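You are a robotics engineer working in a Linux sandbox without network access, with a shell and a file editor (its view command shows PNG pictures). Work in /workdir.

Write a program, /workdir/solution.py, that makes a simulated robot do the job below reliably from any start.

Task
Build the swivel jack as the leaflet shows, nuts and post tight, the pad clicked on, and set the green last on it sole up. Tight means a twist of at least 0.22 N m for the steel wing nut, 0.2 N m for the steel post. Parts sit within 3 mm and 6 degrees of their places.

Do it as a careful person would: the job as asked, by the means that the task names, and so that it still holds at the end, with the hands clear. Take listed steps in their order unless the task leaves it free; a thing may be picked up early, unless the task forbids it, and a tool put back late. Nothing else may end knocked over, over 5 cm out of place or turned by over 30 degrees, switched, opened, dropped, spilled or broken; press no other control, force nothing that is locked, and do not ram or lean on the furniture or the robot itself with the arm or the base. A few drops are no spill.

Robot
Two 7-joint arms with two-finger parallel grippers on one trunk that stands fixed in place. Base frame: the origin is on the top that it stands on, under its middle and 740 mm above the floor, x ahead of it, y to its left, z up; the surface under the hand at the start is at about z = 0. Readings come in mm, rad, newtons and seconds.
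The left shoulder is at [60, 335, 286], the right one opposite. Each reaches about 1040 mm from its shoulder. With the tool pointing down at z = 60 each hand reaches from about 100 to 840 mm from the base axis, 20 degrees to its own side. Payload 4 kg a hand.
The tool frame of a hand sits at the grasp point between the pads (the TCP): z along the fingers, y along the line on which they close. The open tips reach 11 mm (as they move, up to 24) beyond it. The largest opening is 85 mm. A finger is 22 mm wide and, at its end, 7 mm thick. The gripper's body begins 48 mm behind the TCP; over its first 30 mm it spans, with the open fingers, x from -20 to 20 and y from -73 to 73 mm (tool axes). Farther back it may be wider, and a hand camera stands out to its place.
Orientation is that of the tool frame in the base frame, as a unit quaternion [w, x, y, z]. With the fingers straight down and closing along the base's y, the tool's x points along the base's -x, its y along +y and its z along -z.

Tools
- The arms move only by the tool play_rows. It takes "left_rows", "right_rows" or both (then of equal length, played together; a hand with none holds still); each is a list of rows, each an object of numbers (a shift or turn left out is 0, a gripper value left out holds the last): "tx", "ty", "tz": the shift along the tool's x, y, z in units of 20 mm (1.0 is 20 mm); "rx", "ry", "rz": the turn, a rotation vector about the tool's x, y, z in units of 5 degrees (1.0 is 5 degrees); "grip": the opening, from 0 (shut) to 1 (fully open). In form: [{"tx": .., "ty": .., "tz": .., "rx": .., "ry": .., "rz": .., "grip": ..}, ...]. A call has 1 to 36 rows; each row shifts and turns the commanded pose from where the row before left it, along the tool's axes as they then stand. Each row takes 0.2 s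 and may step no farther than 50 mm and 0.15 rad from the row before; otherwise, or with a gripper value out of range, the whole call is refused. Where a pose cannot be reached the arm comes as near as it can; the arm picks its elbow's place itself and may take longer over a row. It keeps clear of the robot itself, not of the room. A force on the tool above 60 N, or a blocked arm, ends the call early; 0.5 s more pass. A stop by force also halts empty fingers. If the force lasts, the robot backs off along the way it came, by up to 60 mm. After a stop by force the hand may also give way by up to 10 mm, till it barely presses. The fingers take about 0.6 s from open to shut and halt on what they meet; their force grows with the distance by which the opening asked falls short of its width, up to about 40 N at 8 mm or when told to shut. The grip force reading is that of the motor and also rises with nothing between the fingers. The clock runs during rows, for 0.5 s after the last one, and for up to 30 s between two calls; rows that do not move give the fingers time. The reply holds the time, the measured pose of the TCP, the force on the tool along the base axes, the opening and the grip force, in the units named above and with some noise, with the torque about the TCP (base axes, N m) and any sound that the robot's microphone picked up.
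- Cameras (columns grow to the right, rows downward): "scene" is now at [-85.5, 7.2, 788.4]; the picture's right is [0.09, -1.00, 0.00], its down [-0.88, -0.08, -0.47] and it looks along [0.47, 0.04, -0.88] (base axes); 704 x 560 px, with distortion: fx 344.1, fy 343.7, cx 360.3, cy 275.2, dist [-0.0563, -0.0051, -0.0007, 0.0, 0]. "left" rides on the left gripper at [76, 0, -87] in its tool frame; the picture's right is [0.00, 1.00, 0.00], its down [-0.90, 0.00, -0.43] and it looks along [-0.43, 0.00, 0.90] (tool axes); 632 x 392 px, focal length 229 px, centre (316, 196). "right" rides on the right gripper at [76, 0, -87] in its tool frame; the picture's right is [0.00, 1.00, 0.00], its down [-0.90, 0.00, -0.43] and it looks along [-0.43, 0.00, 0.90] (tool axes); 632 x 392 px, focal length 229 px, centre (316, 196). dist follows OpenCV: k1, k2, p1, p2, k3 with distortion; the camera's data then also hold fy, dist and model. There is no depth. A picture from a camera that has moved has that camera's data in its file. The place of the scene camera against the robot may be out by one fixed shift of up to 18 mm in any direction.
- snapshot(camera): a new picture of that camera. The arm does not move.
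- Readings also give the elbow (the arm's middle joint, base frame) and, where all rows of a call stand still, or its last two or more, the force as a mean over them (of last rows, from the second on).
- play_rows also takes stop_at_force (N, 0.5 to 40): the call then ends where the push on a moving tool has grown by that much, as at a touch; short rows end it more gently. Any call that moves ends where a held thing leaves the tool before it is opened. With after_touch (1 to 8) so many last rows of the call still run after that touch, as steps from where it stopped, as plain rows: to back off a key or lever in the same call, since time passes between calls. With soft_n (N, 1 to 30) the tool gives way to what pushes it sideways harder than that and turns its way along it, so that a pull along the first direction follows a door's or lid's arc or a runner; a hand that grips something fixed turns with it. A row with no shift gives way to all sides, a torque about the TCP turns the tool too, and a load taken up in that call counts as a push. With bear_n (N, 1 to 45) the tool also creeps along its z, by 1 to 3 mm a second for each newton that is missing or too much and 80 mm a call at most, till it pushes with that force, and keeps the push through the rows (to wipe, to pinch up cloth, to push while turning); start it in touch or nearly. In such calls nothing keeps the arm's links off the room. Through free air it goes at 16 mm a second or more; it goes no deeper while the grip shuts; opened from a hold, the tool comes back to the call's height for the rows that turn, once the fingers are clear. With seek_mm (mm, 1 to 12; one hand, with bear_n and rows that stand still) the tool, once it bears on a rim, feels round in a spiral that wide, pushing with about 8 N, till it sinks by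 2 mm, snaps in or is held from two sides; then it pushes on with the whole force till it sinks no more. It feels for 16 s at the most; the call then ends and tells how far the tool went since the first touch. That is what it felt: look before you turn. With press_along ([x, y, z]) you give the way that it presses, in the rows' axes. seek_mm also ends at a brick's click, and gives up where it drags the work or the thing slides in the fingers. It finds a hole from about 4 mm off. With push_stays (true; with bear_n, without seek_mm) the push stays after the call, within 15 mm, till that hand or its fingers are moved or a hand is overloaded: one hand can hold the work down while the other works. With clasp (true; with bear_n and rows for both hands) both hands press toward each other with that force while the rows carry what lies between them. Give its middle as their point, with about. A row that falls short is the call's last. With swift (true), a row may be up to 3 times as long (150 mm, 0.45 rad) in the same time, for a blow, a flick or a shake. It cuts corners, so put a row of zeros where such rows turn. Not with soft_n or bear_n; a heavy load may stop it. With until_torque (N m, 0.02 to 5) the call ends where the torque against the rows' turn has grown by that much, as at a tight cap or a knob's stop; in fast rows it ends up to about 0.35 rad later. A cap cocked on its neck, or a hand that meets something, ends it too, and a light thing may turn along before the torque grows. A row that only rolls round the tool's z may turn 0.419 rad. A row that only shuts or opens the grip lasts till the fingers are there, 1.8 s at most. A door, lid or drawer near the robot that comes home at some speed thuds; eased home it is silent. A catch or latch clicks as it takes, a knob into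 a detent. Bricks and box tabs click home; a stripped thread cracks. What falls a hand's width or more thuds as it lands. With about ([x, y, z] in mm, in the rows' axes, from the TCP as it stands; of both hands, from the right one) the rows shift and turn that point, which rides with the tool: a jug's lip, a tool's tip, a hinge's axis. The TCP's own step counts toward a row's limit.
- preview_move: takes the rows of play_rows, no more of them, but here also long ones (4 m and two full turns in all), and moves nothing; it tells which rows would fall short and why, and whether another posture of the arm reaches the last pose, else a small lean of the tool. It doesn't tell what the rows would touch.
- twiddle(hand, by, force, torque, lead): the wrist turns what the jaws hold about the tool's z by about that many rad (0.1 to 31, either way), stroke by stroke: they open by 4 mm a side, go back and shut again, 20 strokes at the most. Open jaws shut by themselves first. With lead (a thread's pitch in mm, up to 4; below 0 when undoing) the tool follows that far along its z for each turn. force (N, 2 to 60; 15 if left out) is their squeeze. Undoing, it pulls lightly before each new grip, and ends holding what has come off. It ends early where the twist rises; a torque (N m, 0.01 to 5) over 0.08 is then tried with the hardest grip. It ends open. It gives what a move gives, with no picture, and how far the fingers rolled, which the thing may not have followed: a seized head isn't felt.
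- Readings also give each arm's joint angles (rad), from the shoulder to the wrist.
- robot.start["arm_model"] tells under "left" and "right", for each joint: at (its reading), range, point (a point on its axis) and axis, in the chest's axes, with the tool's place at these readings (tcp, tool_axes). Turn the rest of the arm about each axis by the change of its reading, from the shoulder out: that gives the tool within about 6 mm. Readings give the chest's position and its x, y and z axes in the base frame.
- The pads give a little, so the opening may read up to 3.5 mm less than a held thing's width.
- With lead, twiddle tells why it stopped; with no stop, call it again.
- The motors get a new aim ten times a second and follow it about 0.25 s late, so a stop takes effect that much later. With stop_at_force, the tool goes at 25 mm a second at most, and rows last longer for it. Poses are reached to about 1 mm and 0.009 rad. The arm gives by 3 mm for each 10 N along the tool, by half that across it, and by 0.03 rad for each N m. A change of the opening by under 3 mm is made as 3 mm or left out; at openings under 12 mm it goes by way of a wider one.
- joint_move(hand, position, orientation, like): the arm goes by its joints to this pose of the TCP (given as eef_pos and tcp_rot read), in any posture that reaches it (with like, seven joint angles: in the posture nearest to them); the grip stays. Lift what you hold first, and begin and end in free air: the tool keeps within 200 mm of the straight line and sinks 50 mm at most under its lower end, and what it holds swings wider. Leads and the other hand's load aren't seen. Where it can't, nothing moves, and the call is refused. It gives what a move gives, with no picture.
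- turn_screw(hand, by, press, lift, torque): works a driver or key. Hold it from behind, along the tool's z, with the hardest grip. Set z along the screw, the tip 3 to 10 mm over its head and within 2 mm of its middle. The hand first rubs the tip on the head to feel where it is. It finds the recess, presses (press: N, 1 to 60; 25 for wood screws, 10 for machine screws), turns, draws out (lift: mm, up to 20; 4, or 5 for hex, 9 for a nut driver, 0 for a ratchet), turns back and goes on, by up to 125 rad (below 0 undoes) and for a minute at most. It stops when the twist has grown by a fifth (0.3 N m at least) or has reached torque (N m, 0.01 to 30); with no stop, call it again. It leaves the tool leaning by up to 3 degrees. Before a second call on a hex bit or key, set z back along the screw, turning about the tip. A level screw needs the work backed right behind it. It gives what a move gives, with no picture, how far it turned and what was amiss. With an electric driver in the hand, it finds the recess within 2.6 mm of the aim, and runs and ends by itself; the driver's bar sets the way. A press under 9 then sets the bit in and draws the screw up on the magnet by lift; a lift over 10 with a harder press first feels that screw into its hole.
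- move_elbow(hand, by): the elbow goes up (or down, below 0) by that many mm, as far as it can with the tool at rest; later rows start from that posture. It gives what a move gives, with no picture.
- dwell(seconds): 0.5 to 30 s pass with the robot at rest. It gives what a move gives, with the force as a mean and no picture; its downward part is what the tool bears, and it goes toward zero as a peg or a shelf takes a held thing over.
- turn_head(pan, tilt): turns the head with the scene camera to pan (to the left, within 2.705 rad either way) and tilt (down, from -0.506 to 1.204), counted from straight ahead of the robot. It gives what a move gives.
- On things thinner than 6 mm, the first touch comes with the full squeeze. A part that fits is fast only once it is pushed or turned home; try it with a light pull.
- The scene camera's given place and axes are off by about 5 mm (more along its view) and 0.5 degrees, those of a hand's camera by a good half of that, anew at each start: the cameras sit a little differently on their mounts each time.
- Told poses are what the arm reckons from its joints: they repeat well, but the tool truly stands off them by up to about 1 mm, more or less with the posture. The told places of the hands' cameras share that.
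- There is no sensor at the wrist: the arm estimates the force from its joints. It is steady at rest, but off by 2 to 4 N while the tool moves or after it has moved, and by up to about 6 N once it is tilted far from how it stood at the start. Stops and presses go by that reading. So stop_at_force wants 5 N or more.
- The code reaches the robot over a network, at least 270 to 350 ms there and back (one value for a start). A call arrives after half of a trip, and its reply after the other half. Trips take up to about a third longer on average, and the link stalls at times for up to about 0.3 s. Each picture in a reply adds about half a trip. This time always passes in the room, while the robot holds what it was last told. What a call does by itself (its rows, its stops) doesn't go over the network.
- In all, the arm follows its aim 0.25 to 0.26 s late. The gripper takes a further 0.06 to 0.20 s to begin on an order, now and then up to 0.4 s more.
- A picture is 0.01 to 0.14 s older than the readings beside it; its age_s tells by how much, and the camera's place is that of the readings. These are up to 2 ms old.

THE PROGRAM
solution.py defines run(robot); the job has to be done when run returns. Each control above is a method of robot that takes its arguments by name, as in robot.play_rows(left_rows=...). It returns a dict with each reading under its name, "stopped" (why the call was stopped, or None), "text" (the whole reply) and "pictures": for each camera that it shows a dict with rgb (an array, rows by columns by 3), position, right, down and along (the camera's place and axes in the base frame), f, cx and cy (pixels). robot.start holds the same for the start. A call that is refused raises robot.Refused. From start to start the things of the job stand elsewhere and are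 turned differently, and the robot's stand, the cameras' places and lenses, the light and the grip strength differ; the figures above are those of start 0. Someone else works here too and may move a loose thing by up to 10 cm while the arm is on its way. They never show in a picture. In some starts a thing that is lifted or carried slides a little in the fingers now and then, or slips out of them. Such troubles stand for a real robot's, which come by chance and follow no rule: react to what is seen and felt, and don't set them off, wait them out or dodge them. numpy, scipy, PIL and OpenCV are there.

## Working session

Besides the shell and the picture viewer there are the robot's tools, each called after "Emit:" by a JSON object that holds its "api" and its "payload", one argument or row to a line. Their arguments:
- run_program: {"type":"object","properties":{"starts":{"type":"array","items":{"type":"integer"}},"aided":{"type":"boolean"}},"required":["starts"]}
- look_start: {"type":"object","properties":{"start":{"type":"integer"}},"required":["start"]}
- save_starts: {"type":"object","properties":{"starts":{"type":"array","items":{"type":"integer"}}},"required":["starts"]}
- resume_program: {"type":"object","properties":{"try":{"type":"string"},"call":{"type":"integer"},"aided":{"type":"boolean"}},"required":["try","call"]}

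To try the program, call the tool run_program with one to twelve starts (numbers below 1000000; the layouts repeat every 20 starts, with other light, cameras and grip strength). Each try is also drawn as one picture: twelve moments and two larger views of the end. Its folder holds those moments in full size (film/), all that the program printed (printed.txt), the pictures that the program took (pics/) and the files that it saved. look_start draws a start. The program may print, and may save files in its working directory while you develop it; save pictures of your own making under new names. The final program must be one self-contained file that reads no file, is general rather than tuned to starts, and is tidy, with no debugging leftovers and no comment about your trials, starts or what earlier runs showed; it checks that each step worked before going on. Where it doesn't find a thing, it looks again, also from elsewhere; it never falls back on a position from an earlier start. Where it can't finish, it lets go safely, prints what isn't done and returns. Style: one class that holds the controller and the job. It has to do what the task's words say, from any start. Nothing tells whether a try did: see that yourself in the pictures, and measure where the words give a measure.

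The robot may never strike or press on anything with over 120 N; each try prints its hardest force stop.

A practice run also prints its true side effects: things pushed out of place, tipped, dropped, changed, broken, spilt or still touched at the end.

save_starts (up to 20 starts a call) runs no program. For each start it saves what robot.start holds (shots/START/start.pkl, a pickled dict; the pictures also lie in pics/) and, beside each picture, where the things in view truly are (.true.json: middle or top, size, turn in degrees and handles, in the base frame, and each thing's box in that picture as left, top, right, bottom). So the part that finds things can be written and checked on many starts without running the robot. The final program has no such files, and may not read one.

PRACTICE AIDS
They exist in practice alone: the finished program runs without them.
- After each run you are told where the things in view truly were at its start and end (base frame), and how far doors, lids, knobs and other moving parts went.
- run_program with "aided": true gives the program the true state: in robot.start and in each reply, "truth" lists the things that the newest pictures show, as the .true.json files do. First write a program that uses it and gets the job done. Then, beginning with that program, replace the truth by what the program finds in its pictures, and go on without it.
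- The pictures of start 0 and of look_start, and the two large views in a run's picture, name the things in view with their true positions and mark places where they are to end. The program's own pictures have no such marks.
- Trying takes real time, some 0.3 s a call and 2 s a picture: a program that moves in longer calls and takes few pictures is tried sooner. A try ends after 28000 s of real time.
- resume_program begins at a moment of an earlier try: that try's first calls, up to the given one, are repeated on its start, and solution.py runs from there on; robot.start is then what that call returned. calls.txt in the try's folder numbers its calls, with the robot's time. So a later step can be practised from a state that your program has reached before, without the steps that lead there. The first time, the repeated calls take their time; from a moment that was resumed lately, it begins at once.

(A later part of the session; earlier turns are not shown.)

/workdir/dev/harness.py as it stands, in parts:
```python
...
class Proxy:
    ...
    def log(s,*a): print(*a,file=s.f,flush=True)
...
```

View /workdir/view/a.png

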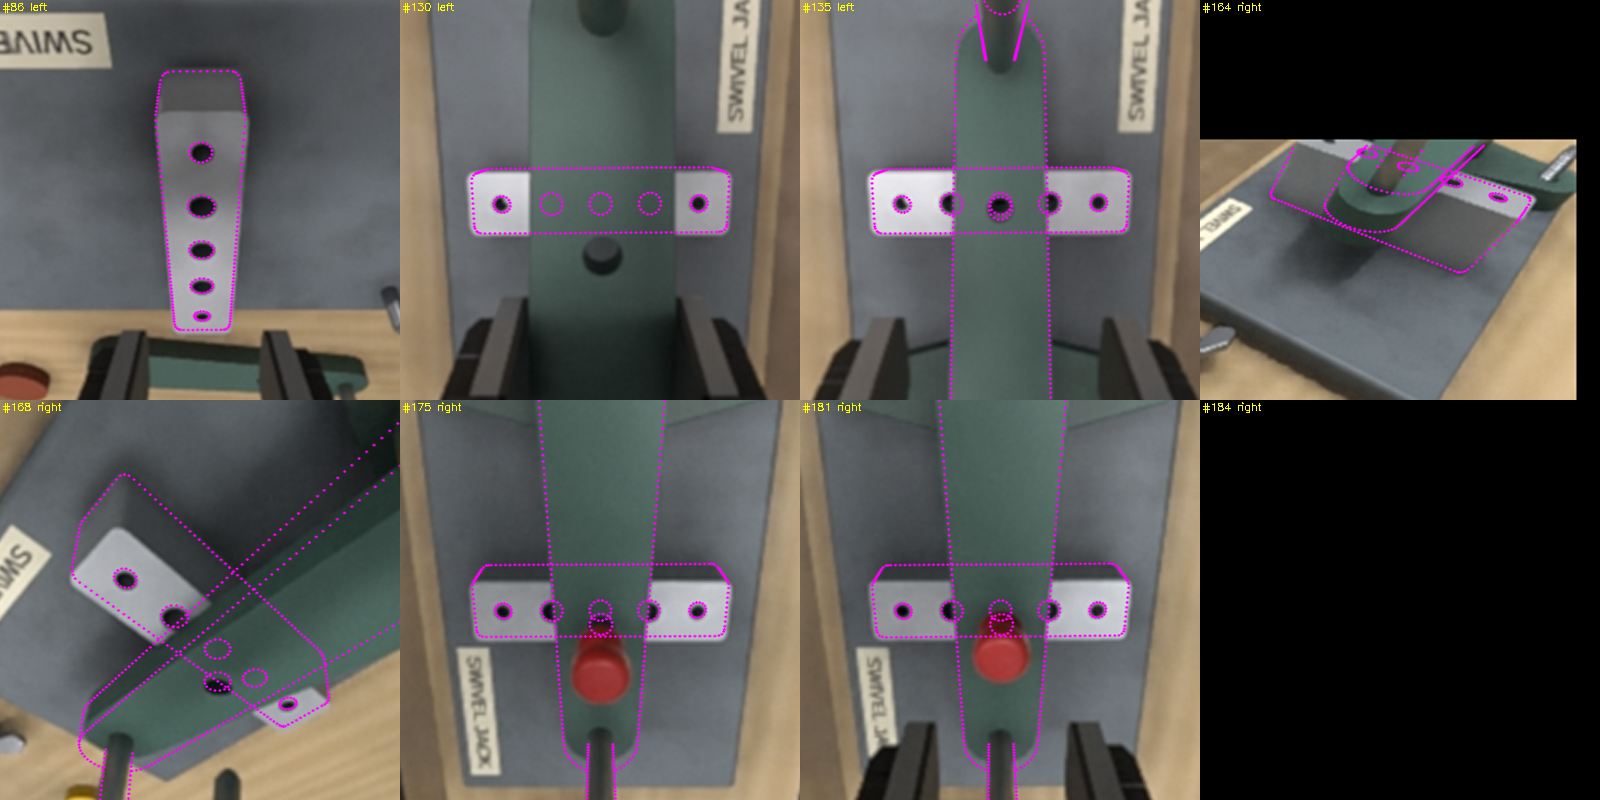

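```bash
cd /workdir; python3 - <<'E'
import glob,re,numpy as np,collections
D=collections.defaultdict(list)
for f in glob.glob('runs/02[12478]_*/log.txt'):
    name=None
    for l in open(f):
        m=re.match(r'    held (.*) w[\d.]+ in_hand',l)
        if m: name=m[1]
        m=re.match(r'    lower h=([-\d.]+) of',l)
        if m: h=float(m[1])
        if re.match(r'    (slide_in|ease_on)',l): D[name].append(h)
for k,v in D.items(): print(k,len(v),np.median(v),sorted(v)[:2],sorted(v)[-9:])
E
```

```text
index block 30 0.6499999999999999 [0.1, 0.1] [0.9, 0.9, 1.0, 1.1, 1.2, 1.3, 1.4, 1.6, 2.5]
spindle foot 30 0.1 [-0.5, -0.3] [0.2, 0.2, 0.3, 0.3, 0.4, 0.5, 0.6, 0.8, 23.1]
bearing ring 28 0.4 [-0.5, -0.4] [0.7, 0.9, 1.1, 1.5, 23.5, 27.8, 29.5, 29.9, 31.0]
swivel arm 32 0.5 [-0.6, -0.4] [5.3, 6.1, 6.5, 7.1, 7.2, 7.2, 8.9, 10.3, 10.5]
collar 25 0.2 [-0.7, -0.6] [0.3, 0.3, 0.4, 0.4, 0.5, 0.8, 4.2, 7.7, 12.9]
brass pin 24 0.3 [-0.7, -0.2] [0.8, 0.9, 12.0, 12.0, 12.2, 12.3, 12.9, 13.9, 19.3]
sleeve 27 0.4 [-0.9, -0.0] [0.6, 0.6, 0.6, 0.6, 0.7, 0.8, 1.0, 1.0, 82.8]
spacer 57 0.6 [-1.9, -1.5] [0.9, 0.9, 0.9, 0.9, 0.9, 0.9, 1.0, 1.0, 23.9]
saddle 26 0.7 [-0.3, 0.2] [0.8, 0.8, 0.9, 0.9, 0.9, 0.9, 0.9, 1.1, 1.2]
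pad 26 1.8 [1.1, 1.2] [2.0, 2.0, 2.0, 2.1, 2.1, 2.2, 2.2, 2.4, 2.9]
last 26 0.75 [0.1, 0.3] [1.2, 1.2, 1.3, 1.7, 1.8, 1.8, 5.2, 23.7, 27.2]
```

```bash
cd /workdir && ls && wc -l src/*.py && cat src/i_put.py
```

```text
dev
pics
runs
shots
solution.py
src
src_013
src_014
src_015
src_016
src_017
src_019
src_021
src_024
start0
states
view
   181 src/a_geo.py
   154 src/b_kit.py
   151 src/c_vis.py
   112 src/d_find.py
   170 src/e_arm.py
   367 src/g_class.py
   289 src/h_job.py
   609 src/i_put.py
   125 src/k_build.py
     4 src/z_run.py
  2162 total
    def descend(self, hand, goal, opening):
        """Comes straight down to the goal with the fingers at that opening, unless they meet something."""
        start = self.aimed[hand]
        above, near = drawn_up(goal, start[2, 3] - goal[2, 3] - 5), drawn_up(goal, 40)
        way = between(start, above, 5, 4) + between(above, near, 5) + between(near, goal, 5)
        self.follow(hand, way, opening, stop_at_force=9)

    def press_wings(self, hand, nut):
        """Tips a wing nut from its hub, on which it would roll over in the grip, onto both of its wings."""
        T = self.aliases(nut)[0]
        outward = unit(T[:3, 2] * (1, 1, 0))
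        spot = apply(T, (0, 1.8, 17)) + 11 * outward + finger_tip(22) * UP
        ends = [shifted(pointing_down(heading(outward) + turn), spot) for turn in (0, 180)]
        for end in sorted(ends, key=lambda end: abs(winding(hand, end))):
            over, near, touch = (shifted(end, z * UP - 4 * outward) for z in (45, 14, 5))
            if self.fits_at(hand, end, 22, self.obstacles(nut)) and self.travel(hand, over, [end], 22):
                self.follow(hand, between(self.aimed[hand], near, 5) + between(near, touch, 2) + between(touch, end, 2),
                            stop_at_force=9)
                self.rise(hand, 40, 10)
                nut.T, nut.views = T, []
                return True
        return False

    def take(self, thing, plan):
        """Grips the thing as planned, looks how it sits in the fingers and lifts it. False if they do not find it."""
        hand = plan.hand
        self.descend(hand, plan.at, plan.opening)
        if self.height_over(hand, plan.at) < 3:
            slip = apply(inverse(self.tool(hand)), plan.at[:3, 3]) * (1, 0, 1)
            self.set_opening(hand, 0)
            if -5 < self.width(hand) - plan.width < 3:
                view, tool, planned = self.look(hand), self.tool(hand), shifted(inverse(plan.grip), slip)
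                seen = inverse(tool) @ fit(thing.shape, tool @ planned, [view], (1.5, 1, 0.3, 0.2, 1, 0.3),
                                           (6, 4, 3, 2, 2), axes=tool[:3, :3])
                if plan.pinpointed and (np.array(gap(seen, planned)) < (2.5, 4)).all():
                    seen = shifted(planned, (0, (seen - planned)[1, 3], 0))
                thing.grip = plan.grip
                self.note_held(hand, thing, seen, view)
                self.lift(hand, 40)
                return self.holding(hand)
            self.set_opening(hand, plan.opening)
        self.shun(hand, plan.at)
        self.rise(hand, 60)
        return False

    def note_held(self, hand, thing, in_hand, view):
        thing.hand, thing.in_hand, thing.width, self.held[hand] = hand, in_hand, self.width(hand), thing
        thing.seems = self.seeming(hand, in_hand, view, (5, 4, 3, 2, 2))[1]

    def gripping(self, hand):
        return self.held[hand] is not None and abs(self.width(hand) - self.held[hand].width) < 4

    def holding(self, hand):
        """Whether the hand still holds its thing as it took it. One that has fallen is forgotten, to be found anew."""
        thing = self.held[hand]
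        if thing and not self.gripping(hand):
            self.set_opening(hand, 0)
            if self.width(hand) < 2:
                thing.T, thing.hand, self.held[hand] = self.tool(hand) @ thing.in_hand, None, None
                self.forget(thing)
        return self.gripping(hand)

    def carried(self):
        return [(thing.shape, self.tool(hand) @ thing.in_hand) for hand, thing in self.held.items() if thing]

    def seeming(self, hand, start, view, reaches):
        """The edge support and the pose in the hand that best fits the view, if the thing is free to slide."""
        shape, tool = self.held[hand].shape, self.tool(hand)
        T = fit(shape, tool @ start, [view], (5, 1, 5, 0.2, 8, 0.3), reaches, axes=tool[:3, :3])
        return edge_support(shape, T, [view]), inverse(tool) @ T

    def regard(self, hand, view):
        """Follows the held thing if the view shows that it has slid in the fingers since it was last seen."""
        thing = self.held[hand]
        support, seems = self.seeming(hand, thing.seems, view, (3, 2, 2))
        rival, elsewhere = self.seeming(hand, thing.seems, view, (14, 10, 7, 5, 4, 3, 2, 2))
        if rival > 0.05 + 1.2 * support:
            seems = elsewhere
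        before, after = (apply(T, thing.shape.corners) for T in (thing.seems, seems))
        if np.linalg.norm(np.cross(unit(before - CAMERA), after - before), axis=1).mean() > 0.9:
            thing.in_hand, thing.seems = seems @ inverse(thing.seems) @ thing.in_hand, seems

    def move_bed(self, T):
        self.bed.T = T
        for thing in self.things:
            if thing.built and thing is not self.bed:
                thing.T = T @ thing.on_bed

    def refit_bed(self, view):
        """Measures the bed again in a new view. False if it is not there."""
        others = self.obstacles(self.bed) + self.carried()
        level = pose((*self.bed.T[:2, 3], BED_LEVEL), (0, 0, heading(self.bed.T[:3, 0])))
        T = fit(BED, level, [view], (1.5, 1.5, 0.3, 0.01, 0.01, 0.3), (5, 3, 2, 2), others)
        if edge_support(BED, T, [view], others) < 0.3:
            far = fit(BED, level, [view], (15, 15, 0.3, 0.01, 0.01, 10), (24, 18, 12, 8, 5, 3, 2, 2), others)
            T = max((T, far), key=lambda T: edge_support(BED, T, [view], others) - 0.06 * (T is far))
        self.move_bed(T)
        return edge_support(BED, T, [view], others) > 0.2

    def refit(self, view, thing):
        """Measures a built part again where it sits on the bed. The swivel arm may have swung round."""
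        if thing is self.bed:
            return
        shape, others, T = thing.shape, self.in_front_of(thing), self.bed.T @ thing.on_bed
        if thing.name == "swivel arm" and edge_support(shape, T, [view], others) < 0.2:
            T = T @ spin(max(range(-60, 61), key=lambda turn: edge_support(shape, T @ spin(turn), [view], others)
                             - 0.08 * bool(turn)))
        thing.T = fit(shape, T, [view], (0.4, 0.4, 0.02, 0.01, 0.01, 0.5), (3, 2, 2), others)
        thing.on_bed = inverse(self.bed.T) @ thing.T

    def in_front_of(self, thing):
        return self.carried() + (self.obstacles(thing) if self.knows(thing) else [])

    def find_bed_again(self, hand):
        view = self.look_at(hand, self.bed.T[:3, 3], distance=330)
        T = self.find_bed(view) if view and not self.refit_bed(view) else None
        if T is not None:
            self.move_bed(T @ spin(180 * (gap(T, self.bed.T)[1] > 90)))

    def sight(self, hand, place, goal):
        """Measures the held thing and what it goes onto with the hand's own camera. False if the bed has moved off."""
        view, base = self.look(hand), place.on
        self.regard(hand, view)
        if not self.refit_bed(view):
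            self.find_bed_again(hand)
            return False
        self.refit(view, base)
        if place.fine and slant_of(goal) < 15:
            forward = unit(self.tool(hand)[:3, 0] * (1, 1, 0))
            T, share = self.pinpoint(hand, base.shape, base.T, view, lambda: self.in_front_of(base))
            base.T = shifted(T, -(share @ forward) * forward)
        return True

    def aim(self, hand, place, seat):
        """Looks at the held thing over its place. Returns the tool's pose that seats it, or None."""
        thing = self.held[hand]
        goal = seat @ inverse(thing.in_hand)
        over = self.hover(hand, goal, place.entry + 36)
        if not self.travel(hand, over, [goal, *rolled(goal, place.sweep, 60)]) or not self.holding(hand):
            return None
        if not place.on:
            return goal
        if not place.sight(hand, place, goal) or not self.holding(hand):
            return None
        exact = place.seats()[0]
        turn = yaw_between(exact, self.tool(hand) @ thing.in_hand)
        if place.keyed:
            turn = place.keyed * round(turn / place.keyed)
        return pose(exact[:3, 3], (spin(turn) @ exact)[:3, :3]) @ inverse(thing.in_hand)

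    def lower(self, hand, goal, entry, end, force):
        """Lowers the held thing until the tool is `end` above the goal or meets something."""
        if not self.glide(hand, shifted(goal, (entry + 3) * UP), 12):
            off = 0.5 * (goal - self.tool(hand))[:3, 3] * (1, 1, 0)
            inside, last = (shifted(goal, off + z * UP) for z in (max(entry - 4, end), end))
            self.follow(hand, between(self.aimed[hand], inside, 1.2) + between(inside, last, 5), stop_at_force=force)

    def height_over(self, hand, goal):
        return self.tool(hand)[2, 3] - goal[2, 3]

    def press(self, hand, force, **options):
        """Pushes straight down with that force."""
        return self.follow(hand, [self.aimed[hand]] * 3, bear_n=force,
                           press_along=(-self.aimed[hand][2, :3]).tolist(), **options)

    def slide_in(self, hand, place, goal):
        """Slides the held thing onto its shaft or into its hole, feeling for it if need be."""
        self.lower(hand, goal, place.entry, -0.7, 9)
        nearly = min(6, place.entry / 2)
        for width in (4, 6):
            if self.height_over(hand, goal) > nearly and self.holding(hand):
                self.rise(hand, 2)
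                self.press(hand, 14, seek_mm=width)
        return self.height_over(hand, goal) < nearly and self.holding(hand)

    def start_in(self, hand, place, goal):
        """Starts the held thing in its hole or on its stud, from where it slides down by itself.

        Where it meets the rim it is lifted and tried a little aside, mostly along the camera's line of sight.
        """
        axes, sunk = spin(heading(goal[:3, 1]))[:3, [1, 0]], place.entry - 5
        for aside in [(x, 0) for x in (0, 1.6, -1.6, 3.2, -3.2)] + [*product((0.8, -0.8), (1.4, -1.4)), (0, 0)]:
            spot = shifted(goal, axes @ aside)
            self.lower(hand, spot, place.entry, place.drop, 6)
            if not self.holding(hand):
                break
            if self.height_over(hand, spot) < sunk:
                return True
            sunk = max(sunk, self.height_over(hand, spot) - 2.5)
            self.rise(hand, place.entry + 6 - (self.aimed[hand] - spot)[2, 3])
        return False

    def set_down(self, hand, place, goal):
        self.lower(hand, goal, place.drop + 2, max(-0.5, place.drop - 2), 6)
        return self.holding(hand)

    def holds_fast(self, hand):
        """Whether the held thing withstands a light pull."""
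        start = self.tool(hand)
        for _ in range(5):
            if self.force(hand)[2] > -7 and self.height_over(hand, start) < 3.5:
                self.rise(hand, 2)
        fast = self.force(hand)[2] <= -7 and self.holding(hand)
        self.rise(hand, GIVE * self.force(hand)[2] - self.height_over(hand, start))
        return fast

    def twist(self, hand):
        """The torque that the fingers were holding, found by opening them."""
        before = self.reading[hand + "_moment"][2]
        self.set_opening(hand, self.held[hand].width + 8)
        return before - self.reading[hand + "_moment"][2]

    def stroke(self, hand):
        """How far the tool can roll on from here, if it is then to roll back by half a turn; 0 if not at all."""
        start = self.aimed[hand]
        return next((angle for angle in (180, 165, 195, 150, 210, 120, 90, 60) if self.in_reach(
            hand, [start, *rolled(start, angle, 45), *rolled(start @ spin(angle), -180, 45)])), 0)

    def regrip(self, hand, thread):
        """Opens, rolls back by half a turn and grips again. Returns how far the next stroke can go, if at all."""
        start = pose(thread.at, upright(self.aimed[hand])[:3, :3])
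        if self.follow(hand, [self.aimed[hand], start, *rolled(start, -180)], self.held[hand].width + 8):
            return 0
        self.raise_elbow(hand, 130)
        if np.linalg.norm(self.tool(hand)[:3, 3] - thread.at) > 1.8:
            self.aimed[hand] = self.tool(hand)
            self.glide(hand, pose(thread.at, self.aimed[hand][:3, :3]))
        self.set_opening(hand, 0)
        return self.stroke(hand)

    def wind(self, hand, thread, angle, step, **options):
        """Turns the gripped thing clockwise along its thread. Returns the part of the angle that is left."""
        first = self.tool(hand)
        self.follow(hand, rolled(self.aimed[hand], angle, step), **options)
        done = (90 - yaw_between(first, self.tool(hand))) % 360 - 90
        thread.depth -= LEAD * done / 360
        if done > 140:
            thread.at[:2] += 0.4 * ((first + self.tool(hand))[:2, 3] / 2 - thread.at[:2])
        return angle - done

    def screw_on(self, hand, place, goal):
        """Starts the held thing on its thread, unless it is on it already, and tightens it."""
        thing, angle = self.held[hand], place.sweep
        hold = thing.shape.holds[0]
        thing.grip = pose((hold.frame[2, 3] - hold.depth + finger_tip(hold.width)) * UP, thing.grip[:3, :3])
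        thread = Record(at=(goal @ thing.in_hand)[:3, 3] + (thing.grip[2, 3] + place.drop) * UP, depth=0)
        if self.height_over(hand, goal) > place.entry + 10:
            self.lower(hand, goal, place.entry, 0, 7)
        else:
            angle = self.stroke(hand)
            if self.holds_fast(hand):
                return self.tighten(hand, thread, angle)
        for _ in range(3):
            if not (angle and self.holding(hand) and self.height_over(hand, goal) < place.entry + 4):
                break
            turning = rolled(self.aimed[hand] @ thing.in_hand, -angle, 10)
            self.follow(hand, [T @ inverse(thing.in_hand) for T in turning], bear_n=5)
            thread.depth = self.height_over(hand, goal)
            if self.gripping(hand) and self.holds_fast(hand):
                return self.tighten(hand, thread, 0)
            angle = self.gripping(hand) and self.regrip(hand, thread)
        if self.held[hand] and not self.gripping(hand):
            self.let_go(hand, 50)
        return False

    def tighten(self, hand, thread, left):
        """Runs the thing down its thread in half turns, slowly at the end, until it withstands the twist."""
        for _ in range(24):
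            left = left if left > 10 else self.regrip(hand, thread)
            if not left or not self.gripping(hand):
                break
            close = thread.depth < 3
            left = self.wind(hand, thread, left, 5 if close else 23, until_torque=0.4 if close else 0.7)
            if self.gripping(hand) and (left > 10 or self.reading["stopped"]):
                left, thread.depth = left - 4 + self.wind(hand, thread, 4, 2), 0
< truncated lines 305-370 >
            if self.seated(pin, hand, self.bed.T @ pose((INDEX, 0, 20))):
                arm.on_bed = home
                self.move_bed(self.bed.T)
                return True
        return False

    def let_go(self, hand, rise):
        thing = self.held[hand]
        thing.T = self.settled(thing.shape, self.levelled(thing.shape, self.tool(hand) @ thing.in_hand))
        thing.hand, thing.views, self.held[hand] = None, [], None
        self.set_opening(hand, thing.width + 9)
        if abs(self.aimed[hand][2, 1]) > 0.6:  # one finger is under the thing
            self.glide(hand, drawn_up(self.aimed[hand], 45), 4)
        self.rise(hand, rise)

    def lift(self, hand, by):
        """Lifts what the hand holds, or lets go of it if it turns out to be stuck fast."""
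        start = self.aimed[hand]
        if self.glide(hand, shifted(start, by * UP), 5, stop_at_force=14):
            if self.holding(hand) and self.height_over(hand, start) < 10:
                self.glide(hand, start, 5)
                self.let_go(hand, 30)
            self.rise(hand, by, 5)

    def seated(self, thing, hand, T):
        """Looks, if need be from another side, whether the thing sits at T, and if so counts it as built."""
        shape, thing.on_bed = thing.shape, inverse(self.bed.T) @ T
        for again in (False, True):
            view = self.look_at(hand, T[:3, 3], distance=200 + shape.radius) if again else self.look(hand)
            if view is not None:
                thing.built = True
                self.refit_bed(view)
                self.refit(view, thing)
                support = edge_support(shape, thing.T, [view], self.obstacles(thing))
                thing.built = support > (0.24 if thing.name == "washer" else 0.12) and shows_colour(shape, thing.T, view)
                if thing.built:
                    return True
        return False

    def complete(self, hand, place, goal):
        """Fixes the held thing in its place, lets go and checks it. If that fails, the hand may still hold it."""
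        thing = self.held[hand]
        seat = goal @ thing.in_hand
        if not place.fix(hand, place, goal):
            self.lift(hand, place.entry + 15)
            return False
        turn = spin(yaw_between(goal, self.tool(hand)))
        self.let_go(hand, place.entry - place.drop + 45)
        return not place.on or place.finish(thing, hand, pose(seat[:3, 3], (turn @ seat)[:3, :3]))

    def deliver(self, hand, seat, place):
        """Takes the held thing to the place and puts it there, from another side if the first does not serve."""
        thing = self.held[hand]
        for _ in range(place.tries):
            goal = self.aim(hand, place, seat)
            if goal is not None:
                seat = goal @ thing.in_hand
                if slant_of(goal) > place.slant + 5:
                    break
                if self.complete(hand, place, goal):
                    return True
                if place.fine:
                    break
            if not self.holding(hand):
                break
            grip = inverse(thing.in_hand)
            self.shun(hand, seat @ grip)
            seat = (self.landing(hand, thing, place, grip, thing.width, self.tool(hand)) or (0, seat))[1]
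        return False

    def perch(self, hand, thing, place):
        """Looks for the thing anywhere on the shaft or thread of its place. Returns its pose, or None."""
        shape, landing = thing.shape, self.landing(hand, thing, place, thing.grip, thing.width, self.tool(hand))
        if not landing or not self.travel(hand, self.hover(hand, landing[1] @ thing.grip, place.entry + 40),
                                          opening=thing.width + 18):
            return None
        view = self.look(hand)
        self.refit_bed(view)
        place.on.T = self.bed.T @ getattr(place.on, "on_bed", np.eye(4))
        others, yaws = self.obstacles(), range(0, place.keyed or shape.period or 1, 360 if place.keyed else 10)
        poses = [shifted(place.seats()[0] @ spin(yaw), z * UP) for yaw in yaws for z in range(0, place.entry + 3, 2)]
        poses = sorted(poses, key=lambda T: -edge_support(shape, T, [view], others))[:4]
        poses = [fit(shape, T, [view], (0.5, 0.5, 1.5, 3, 3, 5), (3, 2, 2), others) for T in poses]
        T = max(poses, key=lambda T: edge_support(shape, T, [view], others))
        return T if edge_support(shape, T, [view], others) > 0.24 and shows_colour(shape, T, view) else None

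    def rescue(self, hand, thing, place):
        """Goes on with a thing that has left the fingers over its place and has stayed on its shaft or thread."""
        for _ in range(3):
            if self.held[hand] or np.linalg.norm((thing.T - place.seats()[0])[:2, 3]) > 25:
                break
            self.forget(thing)
            T = self.perch(hand, thing, place)
            if T is None:
                break
            self.things.append(thing)
            seat = place.seats()[0]
            thing.T, height = T, T[2, 3] - seat[2, 3]
            seats = [seat @ spin(yaw_between(seat, T) + yaw) for yaw in range(0, 360, thing.shape.period or 15)]
            if height < 3 and not place.sweep:
                if place.finish(thing, hand, seats[0]):
                    return True
                continue
            goal = min((seat @ thing.grip for seat in seats), key=lambda goal: abs(
                winding(hand, goal) - place.sweep / 2) + 30 * strain_at(hand, goal))
            at = shifted(goal, max(height, place.drop) * UP)
            if self.go(hand, shifted(at, 40 * UP), [at]) and not self.glide(hand, at, 5, stop_at_force=9):
                self.set_opening(hand, 0)
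                if abs(self.width(hand) - thing.width) < 4:
                    self.note_held(hand, thing, inverse(thing.grip), self.look(hand))
                    if self.complete(hand, place, goal):
                        return True
                    continue
            self.set_opening(hand, thing.width + 18)
            self.rise(hand, 50)
        if thing.hand is None:
            self.forget(thing)
        return False

    def put_down(self, hand):
        """Sets what the hand holds, if anything, on a free spot of the board, about as it hangs in the hand."""
        askew, thing = not self.holding(hand), self.held[hand]
        if thing is None:
            return
        shape, erect = thing.shape, upright(self.tool(hand)) @ thing.in_hand
        rests = [self.levelled(shape, T) for T in (self.tool(hand) @ thing.in_hand, erect)]
        T = next((T for T in rests if slant_of(T @ inverse(thing.in_hand)) < 60), erect)
        if askew:  # it may hang a good deal lower than it was gripped
            self.rise(hand, 30)
            thing.in_hand = inverse(self.tool(hand)) @ T
        for spot, turn in product(self.free_spots(thing), (0, yaw_between(T, thing.T))):
            seat = self.settled(shape, pose(spot) @ spin(turn) @ pose(turn=T[:3, :3]) @ pose(-shape.middle))
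            goal = seat @ inverse(thing.in_hand)
            if clearance(shape, shifted(seat, 3 * UP), self.obstacles(), 1) > 0 and self.travel(
                    hand, self.hover(hand, goal, 25), [goal]):
                break
        lowest = apply(self.tool(hand) @ thing.in_hand, thing.shape.corners)[:, 2].min()
        self.glide(hand, shifted(self.aimed[hand], -(lowest + 30 * askew) * UP), 4, stop_at_force=7)
        self.let_go(hand, 60)

    def pinches(self, thing):
        """Ways to close the fingers on the thing's body just anyhow, as (cost, hand, the tool's pose, width)."""
        points, body = apply(thing.T, thing.shape.skin), apply(thing.T, thing.shape.solids[0].corners.mean(0))
        for yaw, lean, aside in product(range(0, 360, 15), (0, 12, -12, 28, -28), (0, 7, -7)):
            T = shifted(pointing_down(yaw, lean), body) @ pose((aside, 0, -17))
            local = apply(inverse(T), points)
            sides = np.percentile(local[np.abs(local[:, 0]) < 13, 1], (0, 100))
            T, width = T @ pose((0, sides.mean(), 0)), np.ptp(sides)
            if width < FULLY_OPEN - 10:
                tips = apply(T, box((-11, 11), (-width / 2 - 12, 0, width / 2 + 12), (finger_tip(0.7 * width),)))
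                lift = (self.floor_under(tips, 1) + 0.5 - tips[:, 2]).max()
                depth = body[2] + 3.5 - apply(T, (-aside, 0, finger_tip(width)))[2] - lift
                for hand in HANDS if depth > 1 else ():
                    at = shifted(T, lift * UP)
                    cost = width / 6 + 20 / depth + abs(lean) / 20 + abs(aside) / 8 + overwound(hand, at)
                    yield cost + strain_at(hand, at, shifted(at, 60 * UP)) + 2 * self.wariness(hand, at), hand, at, width

    def shift(self, thing):
        """Takes a thing that no proper grip serves from whichever side there is room, and lays it on a free spot."""
        options = ((hand, at, width) for cost, hand, at, width in sorted(self.pinches(thing), key=lambda way: way[0])
                   if cost < np.inf and self.fits_at(hand, at, width + 10, self.obstacles()))
        for hand, at, width in islice(options, 8):
            self.make_way(hand)
            self.shun(hand, at)
            if self.travel(hand, self.hover(hand, at, 50), [at], width + 10):
                self.descend(hand, at, width + 10)
                self.set_opening(hand, 0)
                if self.width(hand) > 2.5:
                    self.note_held(hand, thing, inverse(self.tool(hand)) @ thing.T, self.look(hand))
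                else:
                    self.empty.append(apply(thing.T, thing.shape.middle))
                self.lift(hand, 40)
                self.put_down(hand)
                return

    # ------------------------------------------------------------ places

    def place(self, seats, **more):
        """Where a part can go: its seats, the turn between alike ones (0: any), and how it is put there."""
        usual = dict(on=None, keyed=0, entry=0, drop=0, slant=51, sweep=0, fine=False, tries=3, sight=self.sight,
                     fix=self.slide_in, finish=self.seated)
        return Record(seats=seats, **{**usual, **more})

    def place_on(self, base, x, y, z, entry, offset=np.eye(4), **more):
        """A place over a point of a built part, z above the bed's underside, reached `entry` below first touch."""
        def seats():
            return [pose((*apply(base.T, (x, y, 0))[:2], self.bed.T[2, 3] + z), self.bed.T[:3, :3]) @ offset]
        return self.place(seats, on=base, entry=entry, **more)

    def thread_tip(self, base, *at):
        T = base.T @ pose(at)
        return Record(name="thread", shape=THREAD_TIP, T=T, on_bed=inverse(self.bed.T) @ T)

    def free_spots(self, thing):
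        """A few spots on the board with room around them for the thing and a hand, and last its own."""
        shape, others, apart = thing.shape, self.obstacles(thing)[2:], []
        spots = [apply(self.bed.T, (x, y, 0)) for x in range(-330, 331, 30) for y in range(-45, 166, 30)]
        spots = [(min(np.linalg.norm((apply(T, other.skin) - spot)[:, :2], axis=1).min() for other, T in others), spot)
                 for spot in spots if np.allclose(self.floor_under(spot + turned((shape.radius + 12, 0))), BOARD_TOP, atol=2)]
        spots.sort(key=lambda pair: np.linalg.norm(pair[1][:2] - (380, 0)) / 12 - min(pair[0], shape.radius + 55))
        for room, spot in spots:
            if len(apart) < 4 and room > shape.radius + 12 and all(np.linalg.norm(spot - other) > 80 for other in apart):
                apart.append(spot)
        return [*apart, apply(thing.T, shape.middle)]

    def leading_to(self, place, thing, poses):
        """Those of the poses from which the thing could be taken to the place with little trouble."""
        actual, rated = thing.T, []
        for T in poses:
            thing.T = T
            rated += [(plan.cost, T) for plan in islice(self.plans(thing, place), 1)]
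        thing.T = actual
        return [T for cost, T in rated if cost < min(cost for cost, _ in rated) + 1.5]

    def resting_places(self, thing, place):
        """Places on the board from which the thing is easier to take: standing, about to tip upright, or lying."""
        shape, spots, now = thing.shape, self.free_spots(thing), self.aliases(thing)[0]
        hinge, fallen = spin(heading(-now[2, :3]) * bool(shape.period))[:3, 1], tilt_of(now) > 45

        def laid(turn, span):
            return self.leading_to(place, thing, [self.settled(shape, pose(spot, (0, 0, yaw)) @ turn @ pose(-shape.middle))
                                                  for yaw in range(0, span, 30 if span < 360 else 45) for spot in spots])
        standing = laid(np.eye(4), shape.period or 1) if shape.leans else []
        for lean in shape.leans[:None if fallen else 1] if standing else ():
            seats = [self.settled(shape, T @ pose(turn=lean * hinge)) for T in standing]
            leaning = dict(drop=10 if shape.edge_holds else 3, slant=67) if lean else {}
            place = self.place(seats.copy, keyed=shape.period, fix=self.set_down, **leaning)
            yield place
        if fallen:
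            level = pose(turn=LYING) if tilt_of(now) > 150 else self.levelled(shape, now)
            seats = laid(spin(-heading(level[:3, 2])) @ pose(turn=level[:3, :3]), 360)
            if seats:
                yield self.place(seats.copy, keyed=360, drop=2, fix=self.set_down)

    def fetch(self, name, place, near):
        """Picks up a part of that name in a grip that suits the place, by way of the board if no one grip serves."""
        stuck = False
        for _ in range(12):
            for hand in HANDS:
                self.put_down(hand)
            thing = self.loose(name, near)
            for target in chain([place], self.resting_places(thing, place)):
                plan = self.approach(thing, target)
                if plan or not self.knows(thing):
                    break
            if plan and self.take(thing, plan):
                if target is place:
                    return thing, plan
                self.deliver(plan.hand, plan.seat, target)
                stuck = False
            elif self.knows(thing) and thing.hand is None:
                if stuck:
                    self.shift(thing)
                self.forget(thing)
                stuck = not stuck
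            near = apply(thing.T, thing.shape.middle)
        raise RuntimeError(f"the {name} could not be picked up")

    def fit_part(self, name, place):
        """Fetches a part of that name and puts it in its place."""
        near = None
        for _ in range(5):
            thing, plan = self.fetch(name, place, near)
            if self.deliver(plan.hand, plan.seat, place) or self.rescue(plan.hand, thing, place):
                return thing
            near = apply(thing.T, thing.shape.middle)
        raise RuntimeError(f"the {name} could not be put in its place")
```

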